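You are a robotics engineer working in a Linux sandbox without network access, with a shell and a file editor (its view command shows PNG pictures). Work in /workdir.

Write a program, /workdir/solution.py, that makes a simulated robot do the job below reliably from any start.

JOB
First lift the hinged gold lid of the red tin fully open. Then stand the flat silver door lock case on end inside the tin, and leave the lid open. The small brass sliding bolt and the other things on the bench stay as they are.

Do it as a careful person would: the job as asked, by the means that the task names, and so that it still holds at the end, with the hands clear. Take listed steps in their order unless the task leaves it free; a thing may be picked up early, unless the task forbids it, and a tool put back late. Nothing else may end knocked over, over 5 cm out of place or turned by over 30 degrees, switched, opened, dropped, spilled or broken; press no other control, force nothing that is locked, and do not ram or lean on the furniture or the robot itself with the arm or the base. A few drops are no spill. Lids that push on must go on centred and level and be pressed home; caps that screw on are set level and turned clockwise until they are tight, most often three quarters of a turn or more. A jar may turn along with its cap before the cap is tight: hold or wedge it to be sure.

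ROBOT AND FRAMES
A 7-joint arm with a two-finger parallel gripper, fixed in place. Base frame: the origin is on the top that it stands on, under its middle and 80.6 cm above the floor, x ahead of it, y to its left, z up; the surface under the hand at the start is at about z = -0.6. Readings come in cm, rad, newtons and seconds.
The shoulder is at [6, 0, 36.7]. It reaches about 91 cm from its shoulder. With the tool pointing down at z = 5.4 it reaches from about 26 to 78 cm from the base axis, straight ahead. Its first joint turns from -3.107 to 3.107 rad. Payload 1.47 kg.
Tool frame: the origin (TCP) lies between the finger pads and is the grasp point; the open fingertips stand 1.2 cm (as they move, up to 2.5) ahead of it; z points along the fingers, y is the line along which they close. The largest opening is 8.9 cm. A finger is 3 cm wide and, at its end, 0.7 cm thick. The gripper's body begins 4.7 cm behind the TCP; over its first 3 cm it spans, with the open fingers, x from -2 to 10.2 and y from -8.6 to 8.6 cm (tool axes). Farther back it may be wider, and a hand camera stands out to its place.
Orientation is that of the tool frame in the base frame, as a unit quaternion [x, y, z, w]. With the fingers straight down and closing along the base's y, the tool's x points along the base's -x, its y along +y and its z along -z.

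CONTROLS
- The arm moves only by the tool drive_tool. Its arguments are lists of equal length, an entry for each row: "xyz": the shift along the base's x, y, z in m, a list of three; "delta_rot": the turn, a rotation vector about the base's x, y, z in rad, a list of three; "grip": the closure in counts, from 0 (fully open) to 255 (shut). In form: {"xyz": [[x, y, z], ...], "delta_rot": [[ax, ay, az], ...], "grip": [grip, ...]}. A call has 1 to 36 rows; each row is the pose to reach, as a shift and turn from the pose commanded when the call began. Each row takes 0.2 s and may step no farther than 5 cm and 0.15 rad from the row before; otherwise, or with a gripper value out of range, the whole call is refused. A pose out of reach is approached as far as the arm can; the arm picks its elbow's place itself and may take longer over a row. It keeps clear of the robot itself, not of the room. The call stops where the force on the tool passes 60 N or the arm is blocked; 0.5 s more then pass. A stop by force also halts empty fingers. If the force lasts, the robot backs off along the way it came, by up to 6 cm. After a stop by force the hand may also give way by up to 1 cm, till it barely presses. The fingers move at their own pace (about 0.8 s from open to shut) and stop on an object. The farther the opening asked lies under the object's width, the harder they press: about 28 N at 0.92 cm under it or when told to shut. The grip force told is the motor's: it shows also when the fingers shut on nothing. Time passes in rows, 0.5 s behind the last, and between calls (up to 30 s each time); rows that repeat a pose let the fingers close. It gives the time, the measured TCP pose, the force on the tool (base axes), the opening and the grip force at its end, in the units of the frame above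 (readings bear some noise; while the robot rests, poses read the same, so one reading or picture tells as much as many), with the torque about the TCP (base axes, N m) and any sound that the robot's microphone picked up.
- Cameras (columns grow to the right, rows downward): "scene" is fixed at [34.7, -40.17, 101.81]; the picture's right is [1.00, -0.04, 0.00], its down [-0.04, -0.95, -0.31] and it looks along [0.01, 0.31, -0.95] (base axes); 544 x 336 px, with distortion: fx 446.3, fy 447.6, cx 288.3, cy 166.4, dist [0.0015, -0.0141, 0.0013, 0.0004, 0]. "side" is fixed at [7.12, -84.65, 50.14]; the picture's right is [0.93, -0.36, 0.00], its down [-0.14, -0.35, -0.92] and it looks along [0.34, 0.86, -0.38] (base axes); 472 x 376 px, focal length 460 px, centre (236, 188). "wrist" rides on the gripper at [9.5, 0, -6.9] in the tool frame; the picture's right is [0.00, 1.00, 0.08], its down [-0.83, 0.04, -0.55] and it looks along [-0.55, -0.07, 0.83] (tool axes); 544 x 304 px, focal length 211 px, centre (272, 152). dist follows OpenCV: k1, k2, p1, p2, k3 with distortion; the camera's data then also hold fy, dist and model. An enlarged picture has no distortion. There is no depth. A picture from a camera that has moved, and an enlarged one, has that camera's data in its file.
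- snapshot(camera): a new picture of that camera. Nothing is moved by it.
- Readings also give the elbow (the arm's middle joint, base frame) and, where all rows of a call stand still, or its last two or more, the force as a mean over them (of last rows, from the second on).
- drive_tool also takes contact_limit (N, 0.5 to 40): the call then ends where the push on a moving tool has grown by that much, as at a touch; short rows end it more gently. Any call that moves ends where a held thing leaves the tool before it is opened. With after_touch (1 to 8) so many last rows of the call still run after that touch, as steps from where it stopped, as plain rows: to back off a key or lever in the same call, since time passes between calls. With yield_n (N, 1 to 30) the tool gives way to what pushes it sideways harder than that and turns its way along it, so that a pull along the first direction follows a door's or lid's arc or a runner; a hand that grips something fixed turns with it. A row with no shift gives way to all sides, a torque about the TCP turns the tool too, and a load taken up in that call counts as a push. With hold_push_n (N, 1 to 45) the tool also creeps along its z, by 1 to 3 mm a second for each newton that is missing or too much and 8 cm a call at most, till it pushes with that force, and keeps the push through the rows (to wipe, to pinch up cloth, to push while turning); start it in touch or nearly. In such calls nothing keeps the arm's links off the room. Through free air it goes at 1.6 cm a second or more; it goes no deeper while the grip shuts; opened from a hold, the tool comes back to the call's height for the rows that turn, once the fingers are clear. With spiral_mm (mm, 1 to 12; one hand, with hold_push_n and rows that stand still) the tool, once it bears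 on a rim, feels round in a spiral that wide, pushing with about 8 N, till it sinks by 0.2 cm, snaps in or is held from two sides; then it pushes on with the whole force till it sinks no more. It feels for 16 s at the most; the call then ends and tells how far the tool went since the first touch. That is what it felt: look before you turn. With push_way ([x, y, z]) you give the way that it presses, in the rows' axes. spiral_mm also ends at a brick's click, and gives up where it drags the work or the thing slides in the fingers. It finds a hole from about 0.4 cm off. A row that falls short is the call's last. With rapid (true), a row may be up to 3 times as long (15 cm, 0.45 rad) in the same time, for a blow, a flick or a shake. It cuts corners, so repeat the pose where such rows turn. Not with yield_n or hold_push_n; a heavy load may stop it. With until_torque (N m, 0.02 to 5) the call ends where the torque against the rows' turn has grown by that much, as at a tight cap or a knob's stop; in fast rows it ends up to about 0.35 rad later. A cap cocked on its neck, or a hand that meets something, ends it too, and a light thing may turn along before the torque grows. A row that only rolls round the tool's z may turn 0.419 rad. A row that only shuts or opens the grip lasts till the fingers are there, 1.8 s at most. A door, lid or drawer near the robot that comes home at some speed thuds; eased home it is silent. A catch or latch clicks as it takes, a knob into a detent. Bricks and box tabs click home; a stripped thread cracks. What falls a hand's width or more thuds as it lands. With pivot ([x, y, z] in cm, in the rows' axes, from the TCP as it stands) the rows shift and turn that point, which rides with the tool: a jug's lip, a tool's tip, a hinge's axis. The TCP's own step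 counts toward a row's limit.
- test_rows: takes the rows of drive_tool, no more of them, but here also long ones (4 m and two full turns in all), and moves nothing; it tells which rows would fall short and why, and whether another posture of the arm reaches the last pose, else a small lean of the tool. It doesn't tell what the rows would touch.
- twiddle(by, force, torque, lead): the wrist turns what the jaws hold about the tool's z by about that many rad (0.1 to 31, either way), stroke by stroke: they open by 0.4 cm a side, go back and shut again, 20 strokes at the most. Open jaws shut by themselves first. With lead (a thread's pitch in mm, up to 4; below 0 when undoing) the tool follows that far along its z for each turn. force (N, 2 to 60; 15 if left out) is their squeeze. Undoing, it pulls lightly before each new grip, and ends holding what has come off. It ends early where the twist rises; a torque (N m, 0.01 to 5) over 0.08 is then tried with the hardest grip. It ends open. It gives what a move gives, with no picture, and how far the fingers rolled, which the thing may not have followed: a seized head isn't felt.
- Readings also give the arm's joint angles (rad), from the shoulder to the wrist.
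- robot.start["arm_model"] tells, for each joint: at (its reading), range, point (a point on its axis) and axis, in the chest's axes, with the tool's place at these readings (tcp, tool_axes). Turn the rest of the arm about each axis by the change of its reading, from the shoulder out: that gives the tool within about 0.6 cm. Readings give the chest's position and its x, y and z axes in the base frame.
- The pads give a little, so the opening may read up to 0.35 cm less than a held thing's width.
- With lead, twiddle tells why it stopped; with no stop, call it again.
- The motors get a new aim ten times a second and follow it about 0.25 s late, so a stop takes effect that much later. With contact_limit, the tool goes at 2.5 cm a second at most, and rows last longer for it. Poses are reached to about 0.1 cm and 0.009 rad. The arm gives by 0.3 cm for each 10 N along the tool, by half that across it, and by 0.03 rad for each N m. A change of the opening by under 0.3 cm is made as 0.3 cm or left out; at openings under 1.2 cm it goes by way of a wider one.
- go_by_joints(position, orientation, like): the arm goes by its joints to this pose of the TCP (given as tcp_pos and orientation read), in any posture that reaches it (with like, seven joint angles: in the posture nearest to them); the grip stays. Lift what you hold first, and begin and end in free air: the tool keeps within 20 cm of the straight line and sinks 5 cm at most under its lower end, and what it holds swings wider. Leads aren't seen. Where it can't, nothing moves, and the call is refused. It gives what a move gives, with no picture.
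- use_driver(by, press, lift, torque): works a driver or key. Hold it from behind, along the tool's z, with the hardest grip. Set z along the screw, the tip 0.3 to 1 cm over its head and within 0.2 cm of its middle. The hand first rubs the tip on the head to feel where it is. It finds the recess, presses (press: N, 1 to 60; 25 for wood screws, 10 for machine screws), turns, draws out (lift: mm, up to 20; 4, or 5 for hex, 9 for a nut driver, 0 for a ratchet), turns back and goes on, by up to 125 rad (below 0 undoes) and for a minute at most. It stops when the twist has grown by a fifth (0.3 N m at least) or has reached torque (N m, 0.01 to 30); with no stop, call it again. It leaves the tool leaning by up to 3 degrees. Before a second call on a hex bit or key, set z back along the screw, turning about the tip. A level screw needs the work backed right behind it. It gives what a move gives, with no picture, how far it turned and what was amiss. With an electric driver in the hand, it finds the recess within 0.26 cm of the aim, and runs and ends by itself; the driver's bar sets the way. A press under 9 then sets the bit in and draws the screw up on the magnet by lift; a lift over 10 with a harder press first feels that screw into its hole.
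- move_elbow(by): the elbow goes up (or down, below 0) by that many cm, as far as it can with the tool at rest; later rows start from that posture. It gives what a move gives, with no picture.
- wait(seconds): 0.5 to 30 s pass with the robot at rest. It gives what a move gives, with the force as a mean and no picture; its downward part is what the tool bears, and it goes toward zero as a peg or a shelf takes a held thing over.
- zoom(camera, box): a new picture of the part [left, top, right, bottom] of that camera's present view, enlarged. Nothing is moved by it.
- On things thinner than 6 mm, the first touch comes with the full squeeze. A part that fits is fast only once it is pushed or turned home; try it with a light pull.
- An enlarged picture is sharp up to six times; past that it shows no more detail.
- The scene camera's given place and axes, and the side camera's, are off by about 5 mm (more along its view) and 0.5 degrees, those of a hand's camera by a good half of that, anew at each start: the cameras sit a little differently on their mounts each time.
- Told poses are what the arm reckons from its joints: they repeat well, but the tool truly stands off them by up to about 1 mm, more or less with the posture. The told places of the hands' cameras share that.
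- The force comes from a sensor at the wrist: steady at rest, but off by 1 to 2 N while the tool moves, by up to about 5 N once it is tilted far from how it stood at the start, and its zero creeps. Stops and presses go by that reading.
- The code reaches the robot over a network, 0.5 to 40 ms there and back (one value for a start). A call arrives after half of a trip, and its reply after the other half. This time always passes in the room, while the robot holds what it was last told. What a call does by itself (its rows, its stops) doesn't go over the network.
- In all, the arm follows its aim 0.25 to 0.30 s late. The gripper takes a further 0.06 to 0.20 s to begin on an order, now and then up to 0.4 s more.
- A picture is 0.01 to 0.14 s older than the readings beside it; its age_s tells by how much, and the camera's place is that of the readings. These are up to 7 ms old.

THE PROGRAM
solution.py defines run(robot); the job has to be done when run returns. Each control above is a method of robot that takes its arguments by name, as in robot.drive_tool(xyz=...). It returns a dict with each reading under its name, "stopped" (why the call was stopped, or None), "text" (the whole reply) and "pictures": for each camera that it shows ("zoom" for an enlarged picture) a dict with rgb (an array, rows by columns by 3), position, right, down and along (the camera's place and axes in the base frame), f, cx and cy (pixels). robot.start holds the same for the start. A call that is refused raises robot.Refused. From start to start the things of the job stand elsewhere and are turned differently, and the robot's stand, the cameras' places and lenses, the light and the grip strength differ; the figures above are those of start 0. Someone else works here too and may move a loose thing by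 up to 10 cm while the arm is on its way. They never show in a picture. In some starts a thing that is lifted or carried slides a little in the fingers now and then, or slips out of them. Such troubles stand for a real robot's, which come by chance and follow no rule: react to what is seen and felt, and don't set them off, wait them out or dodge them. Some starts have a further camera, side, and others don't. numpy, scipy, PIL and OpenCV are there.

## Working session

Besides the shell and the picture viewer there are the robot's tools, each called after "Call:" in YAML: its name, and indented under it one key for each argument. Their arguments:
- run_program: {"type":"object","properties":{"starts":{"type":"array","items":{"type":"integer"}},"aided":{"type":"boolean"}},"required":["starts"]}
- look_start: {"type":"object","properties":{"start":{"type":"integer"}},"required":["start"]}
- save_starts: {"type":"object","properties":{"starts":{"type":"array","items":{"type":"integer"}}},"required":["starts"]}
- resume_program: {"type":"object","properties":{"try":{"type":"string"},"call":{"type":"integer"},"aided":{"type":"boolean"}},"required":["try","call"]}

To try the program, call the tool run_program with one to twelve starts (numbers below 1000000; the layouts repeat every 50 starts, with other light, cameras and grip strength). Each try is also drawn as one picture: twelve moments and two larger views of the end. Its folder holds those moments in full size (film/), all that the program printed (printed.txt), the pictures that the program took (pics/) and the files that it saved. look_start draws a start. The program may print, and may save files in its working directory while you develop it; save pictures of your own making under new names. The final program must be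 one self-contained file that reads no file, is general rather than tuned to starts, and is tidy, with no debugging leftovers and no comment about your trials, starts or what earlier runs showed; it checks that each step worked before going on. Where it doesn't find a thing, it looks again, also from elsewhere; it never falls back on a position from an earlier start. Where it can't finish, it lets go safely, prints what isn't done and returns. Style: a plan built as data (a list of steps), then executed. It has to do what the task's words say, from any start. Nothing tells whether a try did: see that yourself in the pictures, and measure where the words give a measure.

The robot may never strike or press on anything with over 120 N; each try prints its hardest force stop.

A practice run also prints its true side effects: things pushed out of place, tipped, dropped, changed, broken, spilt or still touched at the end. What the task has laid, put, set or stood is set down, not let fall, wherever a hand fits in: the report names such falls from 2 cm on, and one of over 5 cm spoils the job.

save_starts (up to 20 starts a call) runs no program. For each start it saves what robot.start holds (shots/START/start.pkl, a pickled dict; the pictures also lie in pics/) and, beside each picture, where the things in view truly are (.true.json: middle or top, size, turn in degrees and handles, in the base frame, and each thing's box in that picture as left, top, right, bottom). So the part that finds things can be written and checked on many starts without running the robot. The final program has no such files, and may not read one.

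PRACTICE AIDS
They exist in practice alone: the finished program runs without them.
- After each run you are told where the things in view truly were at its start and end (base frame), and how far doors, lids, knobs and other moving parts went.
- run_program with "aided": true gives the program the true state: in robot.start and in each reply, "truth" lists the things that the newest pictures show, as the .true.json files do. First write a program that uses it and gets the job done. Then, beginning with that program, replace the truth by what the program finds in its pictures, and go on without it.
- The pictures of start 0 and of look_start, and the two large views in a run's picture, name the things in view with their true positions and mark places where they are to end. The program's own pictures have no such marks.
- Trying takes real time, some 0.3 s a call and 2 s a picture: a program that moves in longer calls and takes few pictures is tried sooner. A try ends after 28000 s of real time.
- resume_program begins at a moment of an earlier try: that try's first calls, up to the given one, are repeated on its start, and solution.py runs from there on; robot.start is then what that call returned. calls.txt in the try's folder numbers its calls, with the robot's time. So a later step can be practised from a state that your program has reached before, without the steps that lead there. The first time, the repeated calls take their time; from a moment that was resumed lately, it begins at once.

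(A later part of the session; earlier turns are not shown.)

```bash
cd /workdir && ./mk.sh && tail -5 solution.py && cat dev_log.py && cat src/c_view.py src/d_things.py src/e_find.py
```

```text
    note(robot.start,'start')
    try:_run(R())
    except Exception:P(traceback.format_exc());builtins.print('CRASH',traceback.format_exc()[-300:])
    finally:
        P('end #%d %.0fs'%(R.n,time.time()-T0));open('dev.txt','w').write('\n'.join(out)+'\n');pickle.dump((log,th),open('log.pkl','wb'))

# ===== development wrapper: logs pictures, fits and (if aided) the truth; the job itself uses none of it
import pickle,traceback,sys,time
np.set_printoptions(precision=2,suppress=True,linewidth=200)
_run=run
def run(robot):
    log=[];th={};out=[];J=[];tag=['start'];T0=time.time();last={}
    def P(*a):out.append(' '.join(str(x) for x in a))
    def note(r,name):
        for t in r.get('truth') or []:th[t['name']]=t
        A=J[0].arm if J else Arm(robot)
        f=sys._getframe();names=[]
        while f:names.append(f.f_code.co_name);f=f.f_back
        tg=next((n for n in names if hasattr(Job,n) and n!='__init__'),'start')
        for k,p in r['pictures'].items():log.append(dict(tag=tg,step=tag[0],cam=k,src=name,pic=p,tool=A.pose.copy(),gap=A.gap,truth=r.get('truth') or [],th=dict(th),load=A.load and (A.load.pose,A.load.scale),joints=A.joints.copy(),offset=J[0].eyes.offset if J else None,tin=J[0].tin.state if J and J[0].tin else None,lock=(J[0].lock.pose,J[0].lock.scale) if J and J[0].lock else None,nb=[(b.pose,b.half) for b in J[0].neighbours] if J else [],n=R.n if J else 0))
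    class R:
        start=robot.start;Refused=robot.Refused;n=0
        def __getattr__(s,name):
            def call(**k):
                R.n+=1
                try:r=getattr(robot,name)(**k)
                except robot.Refused as e:P('  refused',name,str(e)[:90]);raise
                if name=='test_rows' and 'row' in str(r.get('would fall short')):P('  short',str(r.get('would fall short'))[:150])
                if r.get('stopped'):P('  stop#%d'%R.n,name,r['stopped'].replace('the force on the tool changed by as much as was asked','TOUCH'+' '*70)[8:90].strip(),r['tcp_pos'],r['contact_force'],r['ft_torque'])
                if r.get('sound'):P('  sound',r['sound'])
                if name in('zoom','snapshot'):note(r,k['camera'])
                return r
            return call
    def wrap_(cls,name,after):
        f=getattr(cls,name) if cls else globals()[name]
        def g(*a,**k):
            r=f(*a,**k)
            try:after(r,*a)
            except Exception as e:P('  (%s)'%name,repr(e))
            return r
        setattr(cls,name,g) if cls else globals().__setitem__(name,g)
    def share(r,f):
        t=f.thing;o=''
        if isinstance(t,Tin) and 'spiced caddy lid' in th and 'lock case' in th:d=t.state-true_tin(th).state;d[3]=wrap(d[3]);o='err %s'%(d*[1,1,1,57,10,57])
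        if isinstance(t,Lock) and 'lock case' in th:o='err %s s%.3f'%(apply(t.pose,(0,0,1.1*t.scale))-th['lock case']['centre'],t.scale-max(th['lock case']['size'])/15)
        P('  [%d]'%(len(log)-1),type(t).__name__,'%.2f/%.0f'%(r,sum(v.agreement(t)[1] for v in f.views)),f.state,o)
    wrap_(Job,'__init__',lambda r,j,*a:J.append(j));wrap_(Fit,'share',share)
    def begun(o,j,*a):
        if isinstance(o,Pick):
            g=inverse(j.lock.underside())@o.path[-1];u=inverse(j.lock.underside())@o.lift[0]
            P(f"  end {np.sign(g[0,3]):.0f} dip {np.arcsin(abs(u[2,2]))/DEG:.0f} lean {np.arcsin(g[2,1])/DEG:.0f} swing {np.arcsin(u[0,1])/DEG:.0f} c{o.cost:.1f}")
        elif isinstance(o,Stroke):P('  width %.1f to %.0f c%.1f'%(o.width,o.angle/DEG,o.cost),(inverse(j.tin.lid_pose(j.tin.angle))@o.path[2])[:3,2])
        elif isinstance(o,Drag):P('  drag c%.1f'%o.cost,o.path[0][:3,2],(o.path[4]-o.path[3])[:3,3])
        else:P('  c%.1f short %.1f'%(o.cost,o.short),(inverse(j.tin.pose)@o.path[-1])[:3,2])
    wrap_(Job,'begin',begun);wrap_(Arm,'probe',lambda r,a:P('  probe',r,a.force));wrap_(Arm,'jaws',lambda r,a,g:g==0 and P('  gap',a.gap));wrap_(Arm,'feel',lambda r,a,*x:r>.2 and P('  left %.2f'%r,a.force))
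    def stepper(s):
        def act(j):tag[0]=s.act.__name__;P(tag[0],'#%d'%R.n,'%.0fs'%(time.time()-T0));s.act(j)
        return s._replace(act=act)
    PLAN[:]=[stepper(s) for s in PLAN]
    import builtins
    globals()['print']=lambda *a:(P('>>',*a),builtins.print(*a))
    note(robot.start,'start')
    try:_run(R())
    except Exception:P(traceback.format_exc());builtins.print('CRASH',traceback.format_exc()[-300:])
    finally:
        P('end #%d %.0fs'%(R.n,time.time()-T0));open('dev.txt','w').write('\n'.join(out)+'\n');pickle.dump((log,th),open('log.pkl','wb'))
# ---------------------------------------------------------------- pictures

RANDOM = np.random.default_rng(0)
DIRECTIONS = 12
RED, NOT_RED, BLUE = range(DIRECTIONS, DIRECTIONS + 3)


def camera_pose(picture):
    pose = shift(*picture["position"])
    axes = np.array([picture["right"], picture["down"], picture["along"]]).T
    pose[:3, :3] = Rotation.from_matrix(axes).as_matrix()
    return pose


def distance_to(mask):
    return np.minimum(cv2.distanceTransform((~mask).astype(np.uint8), cv2.DIST_L2, 5), 200)


def edge_maps(light):
    """For each direction, how far each pixel lies from an edge that runs that way."""
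    shade = light.mean(-1, keepdims=True)
    layers = np.dstack([shade, cv2.GaussianBlur(light - shade, (0, 0), 0.6) * 1.5])
    dx, dy = (cv2.Scharr(layers, cv2.CV_32F, *order, scale=1 / 32) for order in ((1, 0), (0, 1)))
    square = ((dx + 1j * dy) ** 2).sum(-1)
    strength, across = np.sqrt(np.abs(square)) / cv2.GaussianBlur(shade, (0, 0), 4), np.angle(square) / 2
    faint = 1e4 * max(0.02, 3.5 * np.percentile(strength, 25))
    slopes = [(1e4 * strength * part(across)).astype(np.int16) for part in (np.cos, np.sin)]
    edges = cv2.Canny(*slopes, faint, 1.7 * faint, L2gradient=True) > 0
    directions = np.arange(DIRECTIONS, dtype=np.float32) * np.pi / DIRECTIONS
    return [distance_to(edges & (np.abs(np.cos(across - direction)) < 0.26)) for direction in directions]


def shared_lengths(start, end):
    """The lengths of pieces between complex pixels. Pieces that fall on one another share their length."""
    lengths = np.abs(end - start) + 1e-3
    heading, middle = (end - start) / lengths, (end + start) / 2
    offset = (middle[:, None] - middle) * heading.conj()
    overlap = np.maximum(1 - np.abs(offset.real) / lengths, 0) * np.maximum(1 - np.abs(offset.imag) / 3, 0)
    return lengths / np.maximum((overlap * (np.abs((heading[:, None] * heading.conj()).imag) < 0.3)).sum(1), 1)


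class View:
    """A picture with its camera's pose, and the blocks that are known to stand in its way."""

    def __init__(self, rgb, pose, focal, centre, screens=()):
        self.rgb, self.pose, self.focal, self.centre = rgb, pose, focal, np.array(centre)
        self.eye, self.size, self.screens = pose[:3, 3], np.array(rgb.shape[1::-1]), list(screens)
        light = cv2.GaussianBlur(rgb.astype(np.float32), (0, 0), 0.7) + 15
        red, green, blue = np.moveaxis(np.log(cv2.GaussianBlur(light, (0, 0), 1)), -1, 0)
        self.redness = red - green - 0.25 * (green - blue)
        self.redness -= np.clip(np.percentile(self.redness, 75) + 0.06, 0.3, 0.45)
        self.blueness = blue - red - 0.42
        colours = (self.redness > 0, self.redness < 0, self.blueness > 0)
        self.maps = np.array(edge_maps(light) + [distance_to(mask) for mask in colours])

    def project(self, points):
        local = (points - self.eye) @ self.pose[:3, :3]
        return self.centre + self.focal * local[..., :2] / np.maximum(local[..., 2:], 0.1)

    def density(self, point):
        """Pixels to the cm at a point."""
        return self.focal / max((point - self.eye) @ self.pose[:3, 2], 5)

    def ground(self, pixels, height):
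        """Where the rays through the pixels come down to a height."""
        rays = np.column_stack([(pixels - self.centre) / self.focal, np.ones(len(pixels))]) @ self.pose[:3, :3].T
        return self.eye + rays * (height - self.eye[2]) / np.minimum(rays[:, 2:], -1e-3)

    def shows(self, points, blocks=()):
        pixels = self.project(points)
        seen = np.all((pixels > 2) & (pixels < self.size - 2), -1)
        for block in (*self.screens, *blocks):
            seen[seen] = ~block.hides(points[seen], self.eye)
        return seen

    def agreement(self, thing, tolerance=1.5):
        """By how much the picture bears out the thing's marks better than chance would, and the marks' whole weight."""
        marks = Marks(self, thing)
        aside = marks.pixels + np.array(ring(0, 0, 0, 7 * marks.grain, 8))[1:, None, :2]
        chance = np.where(marks.layers < DIRECTIONS, np.median(marks.match(aside, tolerance), 0), 0.5)
        gain = marks.match(marks.pixels, tolerance) - np.maximum(chance, 0.25)
        return np.array([gain @ marks.weights, marks.weights.sum()])


class Marks:
    """The pieces of edge and the coloured spots of a thing that a view should show. An edge weighs its length."""

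    def __init__(self, view, thing):
        edges, spots, colours = thing.marks(view.eye)
        points = np.vstack([edges.mean(1), spots])
        self.view, self.seen = view, view.shows(points, thing.screens())
        self.pixels = view.project(points[self.seen])
        start, end = (view.project(edges[self.seen[:len(edges)]]) @ (1, 1j)).astype(np.complex64).T
        colours = colours[self.seen[len(edges):]]
        density = view.density(np.average(points, 0, self.seen + 1e-6))
        self.layers = np.append(np.round(np.angle(end - start) * DIRECTIONS / np.pi).astype(int) % DIRECTIONS, colours)
        self.weights = np.append(shared_lengths(start, end) / density, np.full(len(colours), 0.3))
        self.grain = max(density / 9, 1)

    def motion(self, thing):
        """How far the pixels move when the thing is this one instead."""
        edges, spots, _ = thing.marks(self.view.eye)
        return (self.view.project(np.vstack([edges.mean(1), spots])[self.seen]) - self.pixels).ravel()

    def match(self, pixels, tolerance):
        """How well the picture bears out the marks if they lie at these pixels, from 0 to 1."""
        column, row = np.moveaxis(np.clip(pixels.astype(np.int32), 0, self.view.size - 1), -1, 0)
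        return 1 / (1 + (self.view.maps[self.layers, row, column] / np.float32(tolerance * self.grain)) ** 2)


class Fit:
    """Seeks the state at which a thing agrees best with some views, by a shrinking cloud of guesses."""

    def __init__(self, build, state, spread, views, prior=None):
        self.build, self.state, self.views = build, np.array(state, float), views
        self.spread, self.cloud = spread, np.diag(np.square(spread))
        self.prior = prior or (self.state, 2 * np.array(spread))
        self.thing = build(self.state)

    def doubt(self, states):
        return np.square((states - self.prior[0]) / self.prior[1]).sum(-1)

    def refine(self, rounds):
        for _ in range(rounds):
            nudged = [self.build(state) for state in self.state + 1e-6 * np.eye(len(self.state))]
            shown = [Marks(view, self.thing) for view in self.views]
            slopes = [np.array([marks.motion(thing) for thing in nudged]) / 1e-6 for marks in shown]
            middle = np.zeros(len(self.state))
            for _ in range(3):
                steps = RANDOM.multivariate_normal(middle, self.cloud, 160, method="cholesky")
                scores = -self.doubt(self.state + steps)
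                for marks, slope in zip(shown, slopes):
                    blur = np.sqrt(np.sum(slope * (self.cloud @ slope)) / (slope.shape[1] + 1)) / marks.grain
                    pixels = marks.pixels + (steps @ slope).reshape(len(steps), -1, 2)
                    scores += marks.match(pixels, max(1.2, 0.6 * blur)) @ marks.weights
                best = steps[np.argsort(-scores)[:20]] - middle
                self.cloud = 0.2 * self.cloud + 0.8 * best.T @ best / len(best)
                middle = middle + best.mean(0)
            self.state = self.state + middle
            self.thing = self.build(self.state)
        return self

    def score(self, tolerance=1.5):
        return sum(view.agreement(self.thing, tolerance)[0] for view in self.views) - self.doubt(self.state)

    def share(self):
        """The agreement for each cm of edge. It is about a half for the right thing and under a quarter by chance."""
        gain, weight = np.sum([view.agreement(self.thing) for view in self.views], 0)
        return gain / max(weight, 20)


def best_fit(fits, restarts=1):
    """Refines the fits side by side and drops the worse ones on the way. Then it starts anew all round the best."""
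    fits = list(fits)
    for tolerance in (3, 2, 1.5):
        fits.sort(key=lambda fit: -fit.refine(2).score(tolerance))
        fits = fits[:max(len(fits) // 3, 3)]
    best = max(fits, key=lambda fit: fit.refine(3).score())
    if not restarts:
        return best
    nearby = [Fit(best.build, RANDOM.normal(best.state, best.spread), best.spread, best.views, best.prior) for _ in range(12)]
    return max(best, best_fit(nearby, restarts - 1), key=Fit.score)


# ---------------------------------------------------------------- the things

NO_SPOTS = np.zeros((0, 3)), np.zeros(0, int)


def pieces(*lines, length=0.6):
    """Lines through corners, cut into short pieces: an array of (start, end)."""
    cuts = [np.linspace(a, b, int(np.linalg.norm(np.subtract(b, a)) / length) + 2)
            for line in lines for a, b in zip(line, line[1:])]
    return np.concatenate([np.stack([cut[:-1], cut[1:]], 1) for cut in cuts])


def box_lines(low, high):
    corners = list(product(*zip(low, high)))
    return [(corners[a], corners[a | bit]) for a in range(8) for bit in (1, 2, 4) if not a & bit]


def ring(x, y, z, radius, sides, start=0.0):
    angles = start + np.linspace(0, 2 * np.pi, sides + 1)
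    return [(x + radius * np.cos(angle), y + radius * np.sin(angle), z) for angle in angles]


def all_round(points):
    return np.vstack([apply(turn(Z, side * np.pi / 2), points) for side in range(4)])


class Fingers:
    """The fingers, by whose edges the wrist camera's true place is found."""
    EDGES = pieces([(1.3, 0, -0.14), (-1.47, 0, -0.14), (-1.47, 0, -3.5)],
                   [(1.53, 0.2, -0.23), (1.53, 0.65, -0.23), (1.53, 0.7, -1.3)], length=0.2)

    def __init__(self, pose, gap):
        self.pose, self.gap = pose, gap

    def marks(self, eye):
        edges = self.EDGES + (0, self.gap / 2, fingertip(self.gap))
        return apply(self.pose, np.vstack([edges, edges * (1, -1, 1)])), *NO_SPOTS

    def screens(self):
        return []

    def blocks(self):
        tip, pad = fingertip(self.gap), self.gap / 2
        parts = [[(-1.7, pad - 0.1, tip - 4), (1.7, pad + 1.1, tip + 0.15)], [(-1.6, pad, -12), (1.8, pad + 5, tip - 3.5)]]
        return [Block(self.pose, *np.multiply(part, (1, side, 1))) for part in parts for side in (1, -1)]


class Tin:
    """State: x, y, bench height, the yaw of the front, scale, the lid's angle."""
    HALF, HEIGHT, WALL = 4.5, 11.5, 0.3
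    HINGE = np.array([-4.7, 0, 11.7])
    LID = np.array([(0.2, -4.5, 0), (9.2, 4.5, 0.6)])
    TAB = np.array([(9.2, -1.5, 0.15), (10.4, 1.5, 0.5)])
    FULLY_OPEN = 105 * DEG

    CORNERS = all_round([(4.45, -3.95, 0), (4.45, 3.95, 0), (4.3, 4.3, 0)])
    UPRIGHT = pieces([(0, 0, 0.3), (0, 0, HEIGHT - 0.3)])
    FOOT_AND_RIM = all_round(pieces(*[[(4.35, -3.8, z), (4.35, 3.8, z)] for z in (0, HEIGHT)]))
    LABEL = pieces([(4.45, -3.5, 5.7), (4.45, 3.5, 5.7), (4.45, 3.5, 8.05), (4.45, -3.5, 8.05), (4.45, -3.5, 5.7)])
    LID_EDGES = pieces(*box_lines(*LID), *box_lines(*TAB))
    BODY_SPOTS = all_round(list(product([HALF], (-3.3, -1.1, 1.1, 3.3), (0.8, 2.8, 5, 8.8, 10.6))))
    LID_SPOTS = np.array(list(product((1, 3.5, 6, 8.4), (-3.7, -1.2, 1.2, 3.7), (0, 0.6))))

    def __init__(self, state):
        self.state = np.array(state, float)
        self.scale, self.angle = self.state[4:6]
        self.pose = shift(*self.state[:3]) @ turn(Z, self.state[3])

    def lid_pose(self, angle):
        return self.pose @ shift(*self.HINGE * self.scale) @ turn(Y, -angle)

    def body(self):
        return Block(self.pose, *np.array([(-self.HALF, -self.HALF, 0), (self.HALF, self.HALF, self.HEIGHT)]) * self.scale)

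    def walls(self):
        wall = np.array([(self.HALF - self.WALL, -self.HALF, 0), (self.HALF, self.HALF, self.HEIGHT)]) * self.scale
        return [Block(self.pose @ turn(Z, side * np.pi / 2), *wall) for side in range(4)]

    def lid(self):
        return [Block(self.lid_pose(self.angle), *part * self.scale) for part in (self.LID, self.TAB)]

    def blocks(self):
        return [self.body(), *self.lid()]

    def screens(self):
        cross = np.array([(-4.3, -3.85, -0.5), (4.3, 3.85, self.HEIGHT)]) * self.scale
        return [Block(self.pose @ turn(Z, yaw), *cross) for yaw in (0, np.pi / 2)] + self.lid()

    def marks(self, eye):
        eye = apply(inverse(self.pose), eye) / self.scale
        sideways = unit((self.CORNERS - eye)[:, :2]) @ (-eye[1], eye[0])
        outline = [self.UPRIGHT + self.CORNERS[pick(sideways)] for pick in (np.argmin, np.argmax)]
        lid_pose = self.lid_pose(self.angle)
        edges = apply(self.pose, np.vstack([self.FOOT_AND_RIM, self.LABEL, *outline]) * self.scale), apply(lid_pose, self.LID_EDGES * self.scale)
        spots = apply(self.pose, self.BODY_SPOTS * self.scale), apply(lid_pose, self.LID_SPOTS * self.scale)
        return np.vstack(edges), np.vstack(spots), np.repeat([RED, NOT_RED], [len(part) for part in spots])


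class Lock:
    """Its x runs along it to the latch's end, its y to the faceplate, its z out of the keyhole."""
    BODY = np.array([(-5.45, -2.6, 0), (5.45, 2.37, 1.45)])
    PLATE = np.array([(-7.5, 2.37, 0), (7.5, 2.62, 2.2)])
    LATCH = np.array([(1.55, 2.62, 0.5), (3.65, 3.84, 1.3)])
    RESTS = [np.eye(4), shift(0, 0, 1.82) @ turn(X, 8.6 * DEG) @ turn(Y, np.pi)]

    KEYHOLE = pieces(ring(-1.72, -0.7, 0, 0.5, 6), [(-2.1, -0.55, 0), (-3.3, -0.55, 0), (-3.3, -0.85, 0), (-2.1, -0.85, 0)])
    HUB = pieces(ring(2.5, -0.7, 0, 0.56, 4, np.pi / 4), ring(2.5, -0.7, 0, 1.06, 16))
    CASE = pieces(*[(a, b) for a, b in box_lines(*BODY) if a[1] < 0], *box_lines(*PLATE), *box_lines(*LATCH), length=0.8)
    EDGES = np.vstack([CASE, KEYHOLE, HUB, KEYHOLE + BODY[1] * Z, HUB + BODY[1] * Z])

    def __init__(self, pose, scale):
        self.pose, self.scale = pose, scale
        self.width = (self.PLATE[1, 1] - self.BODY[0, 1]) * scale

    def middle(self):
        return apply(self.pose, self.BODY.mean(0) * self.scale)

    def underside(self):
        """The frame of the face on which it lies, with z upwards."""
        if self.pose[2, 2] > 0:
            return self.pose
        return self.pose @ shift(0, 0, self.BODY[1, 2] * self.scale) @ turn(Y, np.pi)

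    def near_end(self):
        """A spot on its upper face, at the end that lies towards the robot."""
        frame = self.underside()
        return apply(frame, self.scale * np.array([-4 * np.sign(frame[:3, 0] @ frame[:3, 3]), -0.8, self.BODY[1, 2]]))

    def outline(self):
        """Points along its edges, in its own frame."""
        lines = [np.linspace((low[0], y, z), (high[0], y, z), int(high[0] - low[0]) + 1)
                 for low, high in (self.BODY, self.PLATE, self.LATCH)
                 for y in (low[1], high[1]) for z in (low[2], high[2])]
        return np.vstack(lines) * self.scale

    def screens(self):
        return [Block(self.pose, *part * self.scale) for part in (self.BODY, self.PLATE, self.LATCH)]

    def marks(self, eye):
        return apply(self.pose, self.EDGES * self.scale), *NO_SPOTS


class Carton:
    """The blue box, which may stand in the hand's way. State: x, y, bench height, yaw, length, width, height."""
    EDGES = pieces(*box_lines((-0.5, -0.5, 0), (0.5, 0.5, 1)), length=0.07)
    SPOTS = all_round([*product([0.5], (-0.45, -0.15, 0.15, 0.45), (0.1, 0.9)),
                       (0.45, 0.45, 1), (0.45, 0.35, 1), (0.35, 0.45, 1)])

    def __init__(self, state):
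        self.pose, self.size = shift(*state[:3]) @ turn(Z, state[3]), np.array(state[4:])

    def screens(self):
        return [Block(self.pose, self.size * (-0.5, -0.5, 0), self.size * (0.5, 0.5, 1))]

    def marks(self, eye):
        return (apply(self.pose, self.EDGES * self.size), apply(self.pose, self.SPOTS * self.size),
                np.full(len(self.SPOTS), BLUE))


# ---------------------------------------------------------------- finding things in pictures

REACH = 105     # nothing is sought farther from the base than this


def peaks(image, apart, count):
    """The pixels of an image's highest peaks, the highest first."""
    rows, columns = np.nonzero(image == ndimage.maximum_filter(image, apart))
    order = np.argsort(-image[rows, columns])[:count]
    return np.column_stack([columns, rows])[order]


def fit_fingers(views, gap):
    """The views' poses are given in the tool frame. State: how far the fingers seem to stand from their place."""
    return best_fit(Fit(lambda state: Fingers(shift(*state), gap), guess, (0.15, 0.15, 0.15), views, (0, 0.5))
                    for guess in product((-0.25, 0.25), repeat=3))


def fit_tin(views, place, bench, known=None):
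    """The best fit of the tin near a place, whichever way it is turned and however far it is open."""
    scale, sure = (known.scale, (0.15, 0.008)) if known else (1, (1, 0.08))
    guesses = [(*place[:2], bench, yaw * DEG, scale, angle * DEG) for yaw in range(0, 360, 30) for angle in (10, 55, 100)]
    return best_fit(Fit(Tin, guess, (2, 2, sure[0] / 2, 0.25, sure[1] / 2, 0.2), views) for guess in guesses)


def spot_tins(view, bench):
    """What might be the tin among the red patches of a view, the likeliest first."""
    redness = cv2.GaussianBlur(np.clip(view.redness, -0.05, 0.3), (0, 0), 5)
    pixels = peaks(redness, 41, 8)
    places = view.ground(pixels[redness[pixels[:, 1], pixels[:, 0]] > -0.02], bench + Tin.HEIGHT / 2)
    fits = [fit_tin([view], place, bench) for place in places[np.linalg.norm(places, axis=1) < REACH][:5]]
    return [fit.thing for fit in sorted(fits, key=Fit.score, reverse=True) if fit.score() > 25]


def lying_lock(state, rest):
    """State: x, y, bench height, yaw, scale."""
    return Lock(shift(*state[:3]) @ turn(Z, state[3]) @ rest, state[4])


def moved_lock(state, lock, pivot):
    """State: a shift, and a turn about the pivot."""
    return Lock(pivot @ shift(*state[:3]) @ turn(state[3:]) @ inverse(pivot) @ lock.pose, lock.scale)


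def from_above(view, height, density=5):
    """The view as its camera would show it if it pointed straight down, with so many pixels to the cm."""
    grid = np.array(list(product(np.linspace(0, 1, 12), repeat=2))) * view.size
    shown = view.ground(grid, height)
    drop = view.eye[2] - height
    shown = shown[(np.linalg.norm(shown, axis=1) < REACH) & (np.linalg.norm(shown - view.eye, axis=1) < 2 * drop)]
    if len(shown) < 10:
        return None
    pose, focal = shift(*view.eye) @ turn(X, np.pi), density * drop
    shown = density * apply(inverse(pose), shown)[:, :2]
    pixels = np.stack(np.meshgrid(*[np.arange(low, high) + 0.5 for low, high in zip(shown.min(0), shown.max(0))]), -1)
    source = view.project(apply(pose, np.dstack([pixels / density, np.full(pixels.shape[:2], drop)]))) - 0.5
    rgb = cv2.remap(view.rgb, source.astype(np.float32), None, cv2.INTER_CUBIC, borderMode=cv2.BORDER_REPLICATE)
    return View(rgb, pose, focal, -shown.min(0))


def spot_locks(view, bench):
    """Fits of what might be the lying lock in a view, the likeliest first."""
    plan = from_above(view, bench + 1.5)
    if plan is None:
        return []
    closeness = 1 / (1 + (plan.maps[:DIRECTIONS] / 2) ** 2)
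    closeness -= 0.7 * cv2.blur(closeness.mean(0), (15, 15))
    margin, (width, height) = 70, plan.size
    closeness = np.pad(closeness, ((0, 0), (margin, margin), (margin, margin)))
    middle = plan.ground(plan.size[None] / 2, bench + 1.5)[0]
    guesses = []
    for rest, yaw in product(Lock.RESTS, np.arange(0, 360, 6) * DEG):
        marks = Marks(plan, lying_lock((*middle[:2], bench, yaw, 1), rest))
        corners = np.round(marks.pixels - plan.size / 2).astype(int) + margin
        total = sum(np.float32(weight) * closeness[layer, top:top + height, left:left + width]
                    for (left, top), layer, weight in zip(corners, marks.layers, marks.weights))
        for pixel in peaks(total, 25, 2):
            place = plan.ground(pixel[None] + 0.5, bench + 1.5)[0]
            guesses.append((total[pixel[1], pixel[0]], (*place[:2], bench, yaw, 1), rest))
    guesses.sort(key=lambda guess: -guess[0])
    fits = [Fit(partial(lying_lock, rest=rest), state, (0.4, 0.4, 0.1, 0.06, 0.04), [view]).refine(4)
            for _, state, rest in guesses[:32]]
    return sorted(fits, key=Fit.score, reverse=True)


def find_carton(views, lock, bench):
    """The blue box beside the lock, as a list of one block or none."""
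    places = apply(lock.pose, ring(0, 0, 0, 15, 8)[1:])
    guesses = [(*place[:2], bench, yaw * DEG, 16.3, 12.8, 8.9) for place in places for yaw in range(0, 180, 45)]
    fit = best_fit(Fit(Carton, guess, (4, 4, 0.1, 0.3, 0.7, 0.6, 0.4), views) for guess in guesses)
    if fit.share() < 0.25:
        return []
    half = fit.thing.size / 2 + 0.2
    return [Block(fit.thing.pose, half * (-1, -1, 0), half * (1, 1, 2))]


def fit_standing(views, tin, end):
    """The best fit of the lock standing in the tin with this end up."""
    upright = turn(Y, -end * np.pi / 2) @ shift(*Lock.BODY[1] * (-end, 0, -0.5) * tin.scale)
    mouth = tin.pose @ shift(0, 0, 12.7 * tin.scale)
    prior = np.zeros(6), np.array([3, 3, 0.7, 0.4, 0.4, 1])
    builds = [partial(moved_lock, lock=Lock(mouth @ turn(Z, yaw * DEG) @ upright, tin.scale), pivot=mouth) for yaw in range(0, 360, 20)]
    return best_fit((Fit(build, (x, y, 0, -y / 10, x / 10, 0), (0.7, 0.7, 0.4, 0.08, 0.08, 0.15), views, prior)
                     for build in builds for x, y in product((-1.8, 0, 1.8), repeat=2)), restarts=2)


def fit_propped(views, lock):
    """The best fit near a lying lock's pose if it may rest on other things."""
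    build = partial(moved_lock, lock=lock, pivot=lock.underside())
    prior = np.zeros(6), np.array([3, 3, 1.5, 0.3, 0.3, 0.5])
    return best_fit(Fit(build, (0, 0, abs(roll) + 5 * abs(pitch), roll, pitch, 0), (0.5, 0.5, 0.5, 0.08, 0.06, 0.06), views, prior)
                    for roll in (-0.3, 0, 0.3) for pitch in (-0.25, -0.1, 0, 0.1, 0.25))


def fit_held(view, tool, load):
    """The best fit of the held lock, however it has slid or swung in the fingers."""
    pads = tool @ shift(-0.8, 0, fingertip(load.width) - 0.8)
    build = partial(moved_lock, lock=Lock(tool @ load.pose, load.scale), pivot=pads)
    prior = np.zeros(6), np.array([1.5, 0.2, 1.5, 0.05, 0.8, 0.05])
    return best_fit(Fit(build, (x, 0, z, 0, droop * DEG, 0), (0.4, 0.1, 0.4, 0.015, 0.08, 0.015), [view], prior)
                    for droop in range(-80, 41, 10) for x, z in ((0, 0), (-0.6, 0.6), (0.7, 0.7), (1.2, 1.4), (-0.6, -0.6)))
```

Call:
run_program:
  starts: [14,15,16,17,18,19]
  aided: true

```text
start 14: the program ran to its end; ended at 311 s after 184 calls; force stops 0; side effects: none; picture: runs/016_start14/film.png
truly, at the start (base frame, cm): spiced caddy lid middle [13.2, -56.0, 12.1], turned to -0.0 degrees (shut 0.0, open 105.0); lock case middle [43.2, -54.3, 1.1], turned -50.0 degrees; spiced tea caddy middle [13.1, -56.0, 5.8], turned 118.0 degrees; digital caliper middle [8.9, -37.4, 0.5], turned -116.0 degrees; caliper jaw middle [12.7, -32.5, 0.7], slid to -0.0 (shut 0.0, open 11.0)
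truly, at the end (base frame, cm): spiced caddy lid middle [7.7, -58.0, 16.5], turned to 104.8 degrees (shut 0.0, open 105.0); lock case middle [14.3, -56.8, 7.9], turned 112.0 degrees; inside of the spiced caddy top [13.6, -55.6, 0.2], turned 112.0 degrees; lock latch middle [12.9, -54.0, 5.4], slid to -0.0 (shut 0.0, open 1.1); spiced tea caddy middle [13.6, -55.6, 5.8], turned 112.0 degrees; digital caliper middle [8.9, -37.4, 0.5], turned -116.0 degrees; door spindle middle [37.5, -63.2, 0.4], turned -14.0 degrees; door spindle middle [39.3, -57.5, 0.4], turned -53.0 degrees; caliper jaw middle [12.7, -32.5, 0.7], slid to -0.0 (shut 0.0, open 11.0); bolt knob middle [36.1, -39.9, 1.2], slid to -0.0 (shut 0.0, open 2.8); blue clamp jaw middle [24.5, -32.0, 0.9], slid to -3.31 (shut -3.3, open 10.4); barrel bolt middle [36.5, -40.2, 0.8], turned -35.0 degrees; sliding clamp middle [23.4, -33.5, 0.9], turned -93.0 degrees; gauge fence middle [32.3, -25.6, 2.0], slid to 0.0 (shut 0.0, open 7.9)
truly, parts that move: spiced caddy lid turns from 0 (shut) to 105 (open) degrees: -0 at the start, -0 to 105 on the way, 104.8 at the end; caliper jaw slides from 0 (shut) to 110 (open) mm: -0 at the start, -0 to -0 on the way, -0 at the end; gauge fence slides from 0 (shut) to 79 (open) mm: 0 at the start, 0 to 0 on the way, 0 at the end; bevel tongue turns from 0 (shut) to 90 (open) degrees: 0 at the start, 0 to 0 on the way, 0 at the end; steel butt hinge leaf turns from 0 (shut) to 175 (open) degrees: -0 at the start, -0 to -0 on the way, -0 at the end; strap hinge leaf turns from 0 (shut) to 175 (open) degrees: -0 at the start, -0 to -0 on the way, -0 at the end; red clamp jaw slides from -33 (shut) to 104 (open) mm: -33.1 at the start, -33.1 to -33.1 on the way, -33.1 at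 the end; blue clamp jaw slides from -33 (shut) to 104 (open) mm: -33.1 at the start, -33.1 to -33.1 on the way, -33.1 at the end
Could not stand the lock case in the tin: the tin is not where it was
Done: the lid is open and the lock case stands in the tin.

start 15: the program ran to its end; ended at 276 s after 175 calls; force stops 0; side effects: none; picture: runs/016_start15/film.png
truly, at the start (base frame, cm): spiced caddy lid middle [22.1, -57.4, 12.6], turned to -0.0 degrees (shut 0.0, open 105.0); lock case middle [52.4, -48.8, 0.9], turned -46.0 degrees; pencil gauge middle [41.4, -20.7, 1.7], turned -121.0 degrees; gauge fence middle [39.9, -23.2, 1.8], slid to 0.0 (shut 0.0, open 7.8); bevel tongue middle [37.2, -4.6, 1.8], turned to 0.0 degrees (shut 0.0, open 90.0); strap hinge middle [46.2, -17.7, -0.1], turned -66.0 degrees; grinding disc middle [58.2, -34.7, 9.3], turned -36.0 degrees; steel butt hinge leaf middle [47.6, -11.2, -0.1], turned to -0.0 degrees (shut 0.0, open 175.0); sliding bevel middle [37.2, -4.8, 0.6], turned -88.0 degrees; red clamp jaw middle [28.9, -7.2, 0.8], slid to -3.64 (shut -3.6, open 11.4); sliding clamp middle [31.0, -31.8, 0.8], turned -86.0 degrees; strap hinge leaf middle [49.2, -24.2, -0.1], turned to -0.0 degrees (shut 0.0, open 175.0); steel butt hinge middle [49.8, -7.9, -0.1], turned -124.0 degrees; brass butt hinge leaf middle [46.0, -2.8, -0.1], turned to -0.0 degrees (shut 0.0, open 175.0); blue clamp jaw middle [32.0, -30.1, 0.8], slid to -3.64 (shut -3.6, open 11.4); masking film roll middle [66.5, -11.6, 6.5], turned -69.0 degrees
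truly, at the end (base frame, cm): spiced caddy lid middle [16.9, -52.8, 17.1], turned to 105.0 degrees (shut 0.0, open 105.0); lock case middle [21.8, -57.1, 7.3], turned 51.0 degrees; inside of the spiced caddy top [22.2, -56.9, 0.0], turned 52.0 degrees; lock latch middle [23.9, -54.1, 5.4], slid to 0.16 (shut 0.0, open 1.2); spiced tea caddy middle [22.2, -56.9, 5.9], turned 52.0 degrees; bolt knob middle [37.6, -41.0, 1.0], slid to -0.0 (shut 0.0, open 2.9); barrel bolt middle [37.6, -41.5, 0.6], turned -85.0 degrees; digital caliper middle [20.9, -37.1, 0.3], turned -81.0 degrees; door spindle middle [49.4, -59.1, 0.1], turned -13.0 degrees; door spindle middle [49.9, -53.6, 0.1], turned -46.0 degrees; caliper jaw middle [21.2, -30.8, 0.5], slid to -0.0 (shut 0.0, open 11.0); blue clamp jaw middle [32.0, -30.1, 0.8], slid to -3.64 (shut -3.6, open 11.4)
truly, parts that move: spiced caddy lid turns from 0 (shut) to 105 (open) degrees: -0 at the start, -0 to 105 on the way, 105 at the end; gauge fence slides from 0 (shut) to 78 (open) mm: 0 at the start, 0 to 0 on the way, 0 at the end; bevel tongue turns from 0 (shut) to 90 (open) degrees: 0 at the start, 0 to 0 on the way, 0 at the end; steel butt hinge leaf turns from 0 (shut) to 175 (open) degrees: -0 at the start, -0 to -0 on the way, -0 at the end; red clamp jaw slides from -36 (shut) to 114 (open) mm: -36.4 at the start, -36.4 to -36.4 on the way, -36.4 at the end; strap hinge leaf turns from 0 (shut) to 175 (open) degrees: -0 at the start, -0 to -0 on the way, -0 at the end; brass butt hinge leaf turns from 0 (shut) to 175 (open) degrees: -0 at the start, -0 to -0 on the way, -0 at the end; blue clamp jaw slides from -36 (shut) to 114 (open) mm: -36.4 at the start, -36.4 to -36.4 on the way, -36.4 at the end
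Could not open the lid fully: the lid is not where it was
Could not open the lid fully: the lid is not where it was
Done: the lid is open and the lock case stands in the tin.

start 16: the program ran to its end; ended at 194 s after 122 calls; force stops 0; side effects: none; picture: runs/016_start16/film.png
truly, at the start (base frame, cm): spiced caddy lid middle [5.2, -58.0, 11.4], turned to -0.0 degrees (shut 0.0, open 105.0); lock case middle [49.4, -53.1, 0.8], turned -44.0 degrees; grinding disc middle [56.1, -40.1, 9.1], turned -39.0 degrees; gauge fence middle [33.8, -31.0, 1.7], slid to 0.0 (shut 0.0, open 7.6); bolt knob middle [35.8, -43.9, 1.0], slid to -0.0 (shut 0.0, open 3.1); barrel bolt middle [35.5, -44.4, 0.7], turned -118.0 degrees; blue clamp jaw middle [26.3, -34.8, 0.7], slid to -3.58 (shut -3.6, open 11.2); pencil gauge middle [34.8, -28.3, 1.6], turned -109.0 degrees; sliding clamp middle [25.8, -36.8, 0.7], turned -70.0 degrees; large screw box middle [56.7, -42.0, 4.3], turned -61.0 degrees; door spindle middle [44.5, -55.9, 0.1], turned -41.0 degrees; strap hinge leaf middle [48.5, -25.8, -0.1], turned to -0.0 degrees (shut 0.0, open 175.0); digital caliper middle [13.0, -35.8, 0.2], turned -66.0 degrees; lock latch middle [53.2, -52.8, 0.5], slid to -0.0 (shut 0.0, open 1.1); caliper jaw middle [11.7, -29.7, 0.4], slid to -0.0 (shut 0.0, open 11.0); strap hinge middle [48.2, -19.3, -0.1], turned -88.0 degrees
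truly, at the end (base frame, cm): spiced caddy lid middle [10.3, -60.8, 15.5], turned to 104.7 degrees (shut 0.0, open 105.0); lock case middle [4.7, -57.8, 6.6], turned -116.0 degrees; inside of the spiced caddy top [4.8, -58.2, -0.1], turned -116.0 degrees; lock latch middle [3.5, -60.9, 4.8], slid to 0.12 (shut 0.0, open 1.1); spiced tea caddy middle [4.8, -58.2, 5.3], turned -116.0 degrees; digital caliper middle [13.0, -35.8, 0.2], turned -66.0 degrees; caliper jaw middle [11.7, -29.7, 0.4], slid to -0.0 (shut 0.0, open 11.0); sliding clamp middle [25.8, -36.8, 0.7], turned -70.0 degrees; blue clamp jaw middle [26.3, -34.8, 0.7], slid to -3.58 (shut -3.6, open 11.2); bolt knob middle [35.8, -43.9, 1.0], slid to -0.0 (shut 0.0, open 3.1); barrel bolt middle [35.5, -44.4, 0.7], turned -118.0 degrees
truly, parts that move: spiced caddy lid turns from 0 (shut) to 105 (open) degrees: -0 at the start, -0 to 105 on the way, 104.7 at the end; gauge fence slides from 0 (shut) to 76 (open) mm: 0 at the start, 0 to 0 on the way, 0 at the end; bolt knob slides from 0 (shut) to 31 (open) mm: -0 at the start, -0 to -0 on the way, -0 at the end; blue clamp jaw slides from -36 (shut) to 112 (open) mm: -35.8 at the start, -35.8 to -35.8 on the way, -35.8 at the end; strap hinge leaf turns from 0 (shut) to 175 (open) degrees: -0 at the start, -0 to -0 on the way, -0 at the end; lock latch slides from 0 (shut) to 11 (open) mm: -0 at the start, -0 to 5 on the way, 1.2 at the end; caliper jaw slides from 0 (shut) to 110 (open) mm: -0 at the start, -0 to -0 on the way, -0 at the end; bevel tongue turns from 0 (shut) to 90 (open) degrees: 0 at the start, 0 to 0 on the way, 0 at the end
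Done: the lid is open and the lock case stands in the tin.

start 17: the program ran to its end; ended at 170 s after 103 calls; force stops 0; side effects: none; picture: runs/016_start17/film.png
truly, at the start (base frame, cm): spiced caddy lid middle [52.3, -38.6, 12.8], turned to 19.3 degrees (shut 0.0, open 105.0); lock case middle [75.4, -3.7, 0.7], turned -8.0 degrees; spiced tea caddy middle [52.0, -38.6, 5.2], turned -76.0 degrees
truly, at the end (base frame, cm): spiced caddy lid middle [58.0, -36.9, 15.4], turned to 104.3 degrees (shut 0.0, open 105.0); lock case middle [52.1, -37.9, 6.5], turned -79.0 degrees; inside of the spiced caddy top [52.2, -38.2, -0.1], turned -77.0 degrees; spiced tea caddy middle [52.2, -38.2, 5.2], turned -77.0 degrees; lock latch middle [53.0, -41.1, 4.8], slid to 0.17 (shut 0.0, open 1.1); digital caliper middle [45.1, -17.2, 0.2], turned -35.0 degrees; caliper jaw middle [40.8, -12.7, 0.4], slid to -0.0 (shut 0.0, open 11.0); bolt knob middle [61.4, -6.1, 0.9], slid to -0.0 (shut 0.0, open 3.0); blue clamp jaw middle [49.2, -3.7, 0.6], slid to -3.31 (shut -3.3, open 10.4); barrel bolt middle [61.9, -6.1, 0.6], turned -5.0 degrees; sliding clamp middle [50.0, -5.4, 0.6], turned -32.0 degrees
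truly, parts that move: spiced caddy lid turns from 0 (shut) to 105 (open) degrees: 19.3 at the start, 19.3 to 105 on the way, 104.3 at the end; caliper jaw slides from 0 (shut) to 110 (open) mm: -0 at the start, -0 to -0 on the way, -0 at the end; blue clamp jaw slides from -33 (shut) to 104 (open) mm: -33.1 at the start, -33.1 to -33.1 on the way, -33.1 at the end; bolt knob slides from 0 (shut) to 30 (open) mm: -0 at the start, -0 to -0 on the way, -0 at the end; gauge fence slides from 0 (shut) to 83 (open) mm: 0 at the start, 0 to 0 on the way, 0 at the end; top leg of the rule turns from 0 (shut) to 180 (open) degrees: 0 at the start, 0 to 0 on the way, 0 at the end; third leg of the rule turns from 0 (shut) to 180 (open) degrees: 0 at the start, 0 to 0 on the way, 0 at the end; strap hinge leaf turns from 0 (shut) to 175 (open) degrees: -0 at the start, -0 to -0 on the way, -0 at the end
Done: the lid is open and the lock case stands in the tin.

start 18: the program ran to its end; ended at 191 s after 113 calls; force stops 0; side effects: none; picture: runs/016_start18/film.png
truly, at the start (base frame, cm): spiced caddy lid middle [6.3, -55.7, 10.3], turned to -0.0 degrees (shut 0.0, open 105.0); lock case middle [44.7, -51.2, 0.3], turned -68.0 degrees; spiced tea caddy middle [6.4, -55.7, 4.6], turned -76.0 degrees; digital caliper middle [15.0, -34.9, -0.2], turned -95.0 degrees; caliper jaw middle [16.8, -28.9, 0.0], slid to -0.0 (shut 0.0, open 11.0); blue clamp jaw middle [25.5, -29.4, 0.3], slid to -3.56 (shut -3.6, open 11.2); sliding clamp middle [24.4, -31.0, 0.3], turned -93.0 degrees; bolt knob middle [33.5, -38.2, 0.6], slid to -0.0 (shut 0.0, open 3.1); barrel bolt middle [33.7, -38.8, 0.2], turned -73.0 degrees
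truly, at the end (base frame, cm): spiced caddy lid middle [12.6, -54.4, 14.3], turned to 103.9 degrees (shut 0.0, open 105.0); lock case middle [6.9, -55.5, 5.8], turned -76.0 degrees; inside of the spiced caddy top [7.1, -55.8, -0.6], turned -76.0 degrees; lock latch middle [7.9, -58.5, 4.1], slid to 0.12 (shut 0.0, open 1.0); spiced tea caddy middle [7.1, -55.8, 4.6], turned -76.0 degrees; digital caliper middle [15.0, -34.9, -0.2], turned -95.0 degrees; caliper jaw middle [16.8, -28.9, 0.0], slid to -0.0 (shut 0.0, open 11.0); blue clamp jaw middle [25.5, -29.4, 0.3], slid to -3.56 (shut -3.6, open 11.2); bolt knob middle [33.5, -38.2, 0.6], slid to -0.0 (shut 0.0, open 3.1); barrel bolt middle [33.7, -38.8, 0.2], turned -73.0 degrees; sliding clamp middle [24.4, -31.0, 0.3], turned -93.0 degrees; door spindle middle [39.2, -59.5, -0.4], turned -28.0 degrees
truly, parts that move: spiced caddy lid turns from 0 (shut) to 105 (open) degrees: -0 at the start, -0 to 103.9 on the way, 103.9 at the end; caliper jaw slides from 0 (shut) to 110 (open) mm: -0 at the start, -0 to -0 on the way, -0 at the end; blue clamp jaw slides from -36 (shut) to 112 (open) mm: -35.6 at the start, -35.6 to -35.6 on the way, -35.6 at the end; bolt knob slides from 0 (shut) to 31 (open) mm: -0 at the start, -0 to -0 on the way, -0 at the end; gauge fence slides from 0 (shut) to 87 (open) mm: 0 at the start, 0 to 0 on the way, 0 at the end; bevel tongue turns from 0 (shut) to 90 (open) degrees: 0 at the start, 0 to 0 on the way, 0 at the end; steel butt hinge leaf turns from 0 (shut) to 175 (open) degrees: -0 at the start, -0 to -0 on the way, -0 at the end; red clamp jaw slides from -36 (shut) to 112 (open) mm: -35.6 at the start, -35.6 to -35.6 on the way, -35.6 at the end
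Done: the lid is open and the lock case stands in the tin.

start 19: the program ran to its end; ended at 2245 s after 984 calls; force stops 0; side effects: lock case on the floor; picture: runs/016_start19/film.png
truly, at the start (base frame, cm): spiced caddy lid middle [30.6, -33.2, 12.8], turned to 8.3 degrees (shut 0.0, open 105.0); lock case middle [66.6, 1.0, 0.9], turned -8.0 degrees; spiced tea caddy middle [30.6, -33.2, 5.7], turned -83.0 degrees
truly, at the end (base frame, cm): spiced caddy lid middle [37.0, -32.4, 16.5], turned to 105.0 degrees (shut 0.0, open 105.0); lock case middle [79.9, -30.2, -77.5], turned -13.0 degrees
truly, parts that move: spiced caddy lid turns from 0 (shut) to 105 (open) degrees: 8.3 at the start, 7.5 to 105 on the way, 105 at the end; caliper jaw slides from 0 (shut) to 110 (open) mm: -0 at the start, -0 to -0 on the way, -0 at the end; blue clamp jaw slides from -34 (shut) to 107 (open) mm: -33.9 at the start, -33.9 to -33.9 on the way, -33.9 at the end; bolt knob slides from 0 (shut) to 32 (open) mm: -0 at the start, -0 to -0 on the way, -0 at the end; gauge fence slides from 0 (shut) to 76 (open) mm: 0 at the start, 0 to 0 on the way, 0 at the end; lock latch slides from 0 (shut) to 11 (open) mm: -0 at the start, -0 to -0 on the way, -0 at the end; strap hinge leaf turns from 0 (shut) to 175 (open) degrees: -0 at the start, -0 to -0 on the way, -0 at the end; bevel tongue turns from 0 (shut) to 90 (open) degrees: 0 at the start, 0 to 0 on the way, 0 at the end
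Could not stand the lock case in the tin: the lock case does not sit in the fingers as it should
Could not stand the lock case in the tin: the lock case does not sit in the fingers as it should
Could not stand the lock case in the tin: the lock case does not sit in the fingers as it should
Could not stand the lock case in the tin: row 1 steps farther than a row can; nothing moved
Could not stand the lock case in the tin: the lock case does not sit in the fingers as it should
Could not stand the lock case in the tin: the lock case does not sit in the fingers as it should
Could not stand the lock case in the tin: the lock case does not sit in the fingers as it should
Could not stand the lock case in the tin: the lock case needs a new grip
Could not find the lock case: it is nowhere to be seen
Could not find the lock case: it is nowhere to be seen
Could not find the lock case: it is nowhere to be seen
Could not find the lock case: it is nowhere to be seen
Could not find the lock case: it is nowhere to be seen
Could not find the lock case: it is nowhere to be seen
Could not find the lock case: it is nowhere to be seen
Could not find the lock case: it is nowhere to be seen
Could not find the lock case: it is nowhere to be seen
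Could not find the lock case: it is nowhere to be seen
Could not find the lock case: it is nowhere to be seen
Could not find the lock case: it is nowhere to be seen
Could not find the lock case: it is nowhere to be seen
Could not find the lock case: it is nowhere to be seen
Not done: find the lock case; pick up the lock case; stand the lock case in the tin
```

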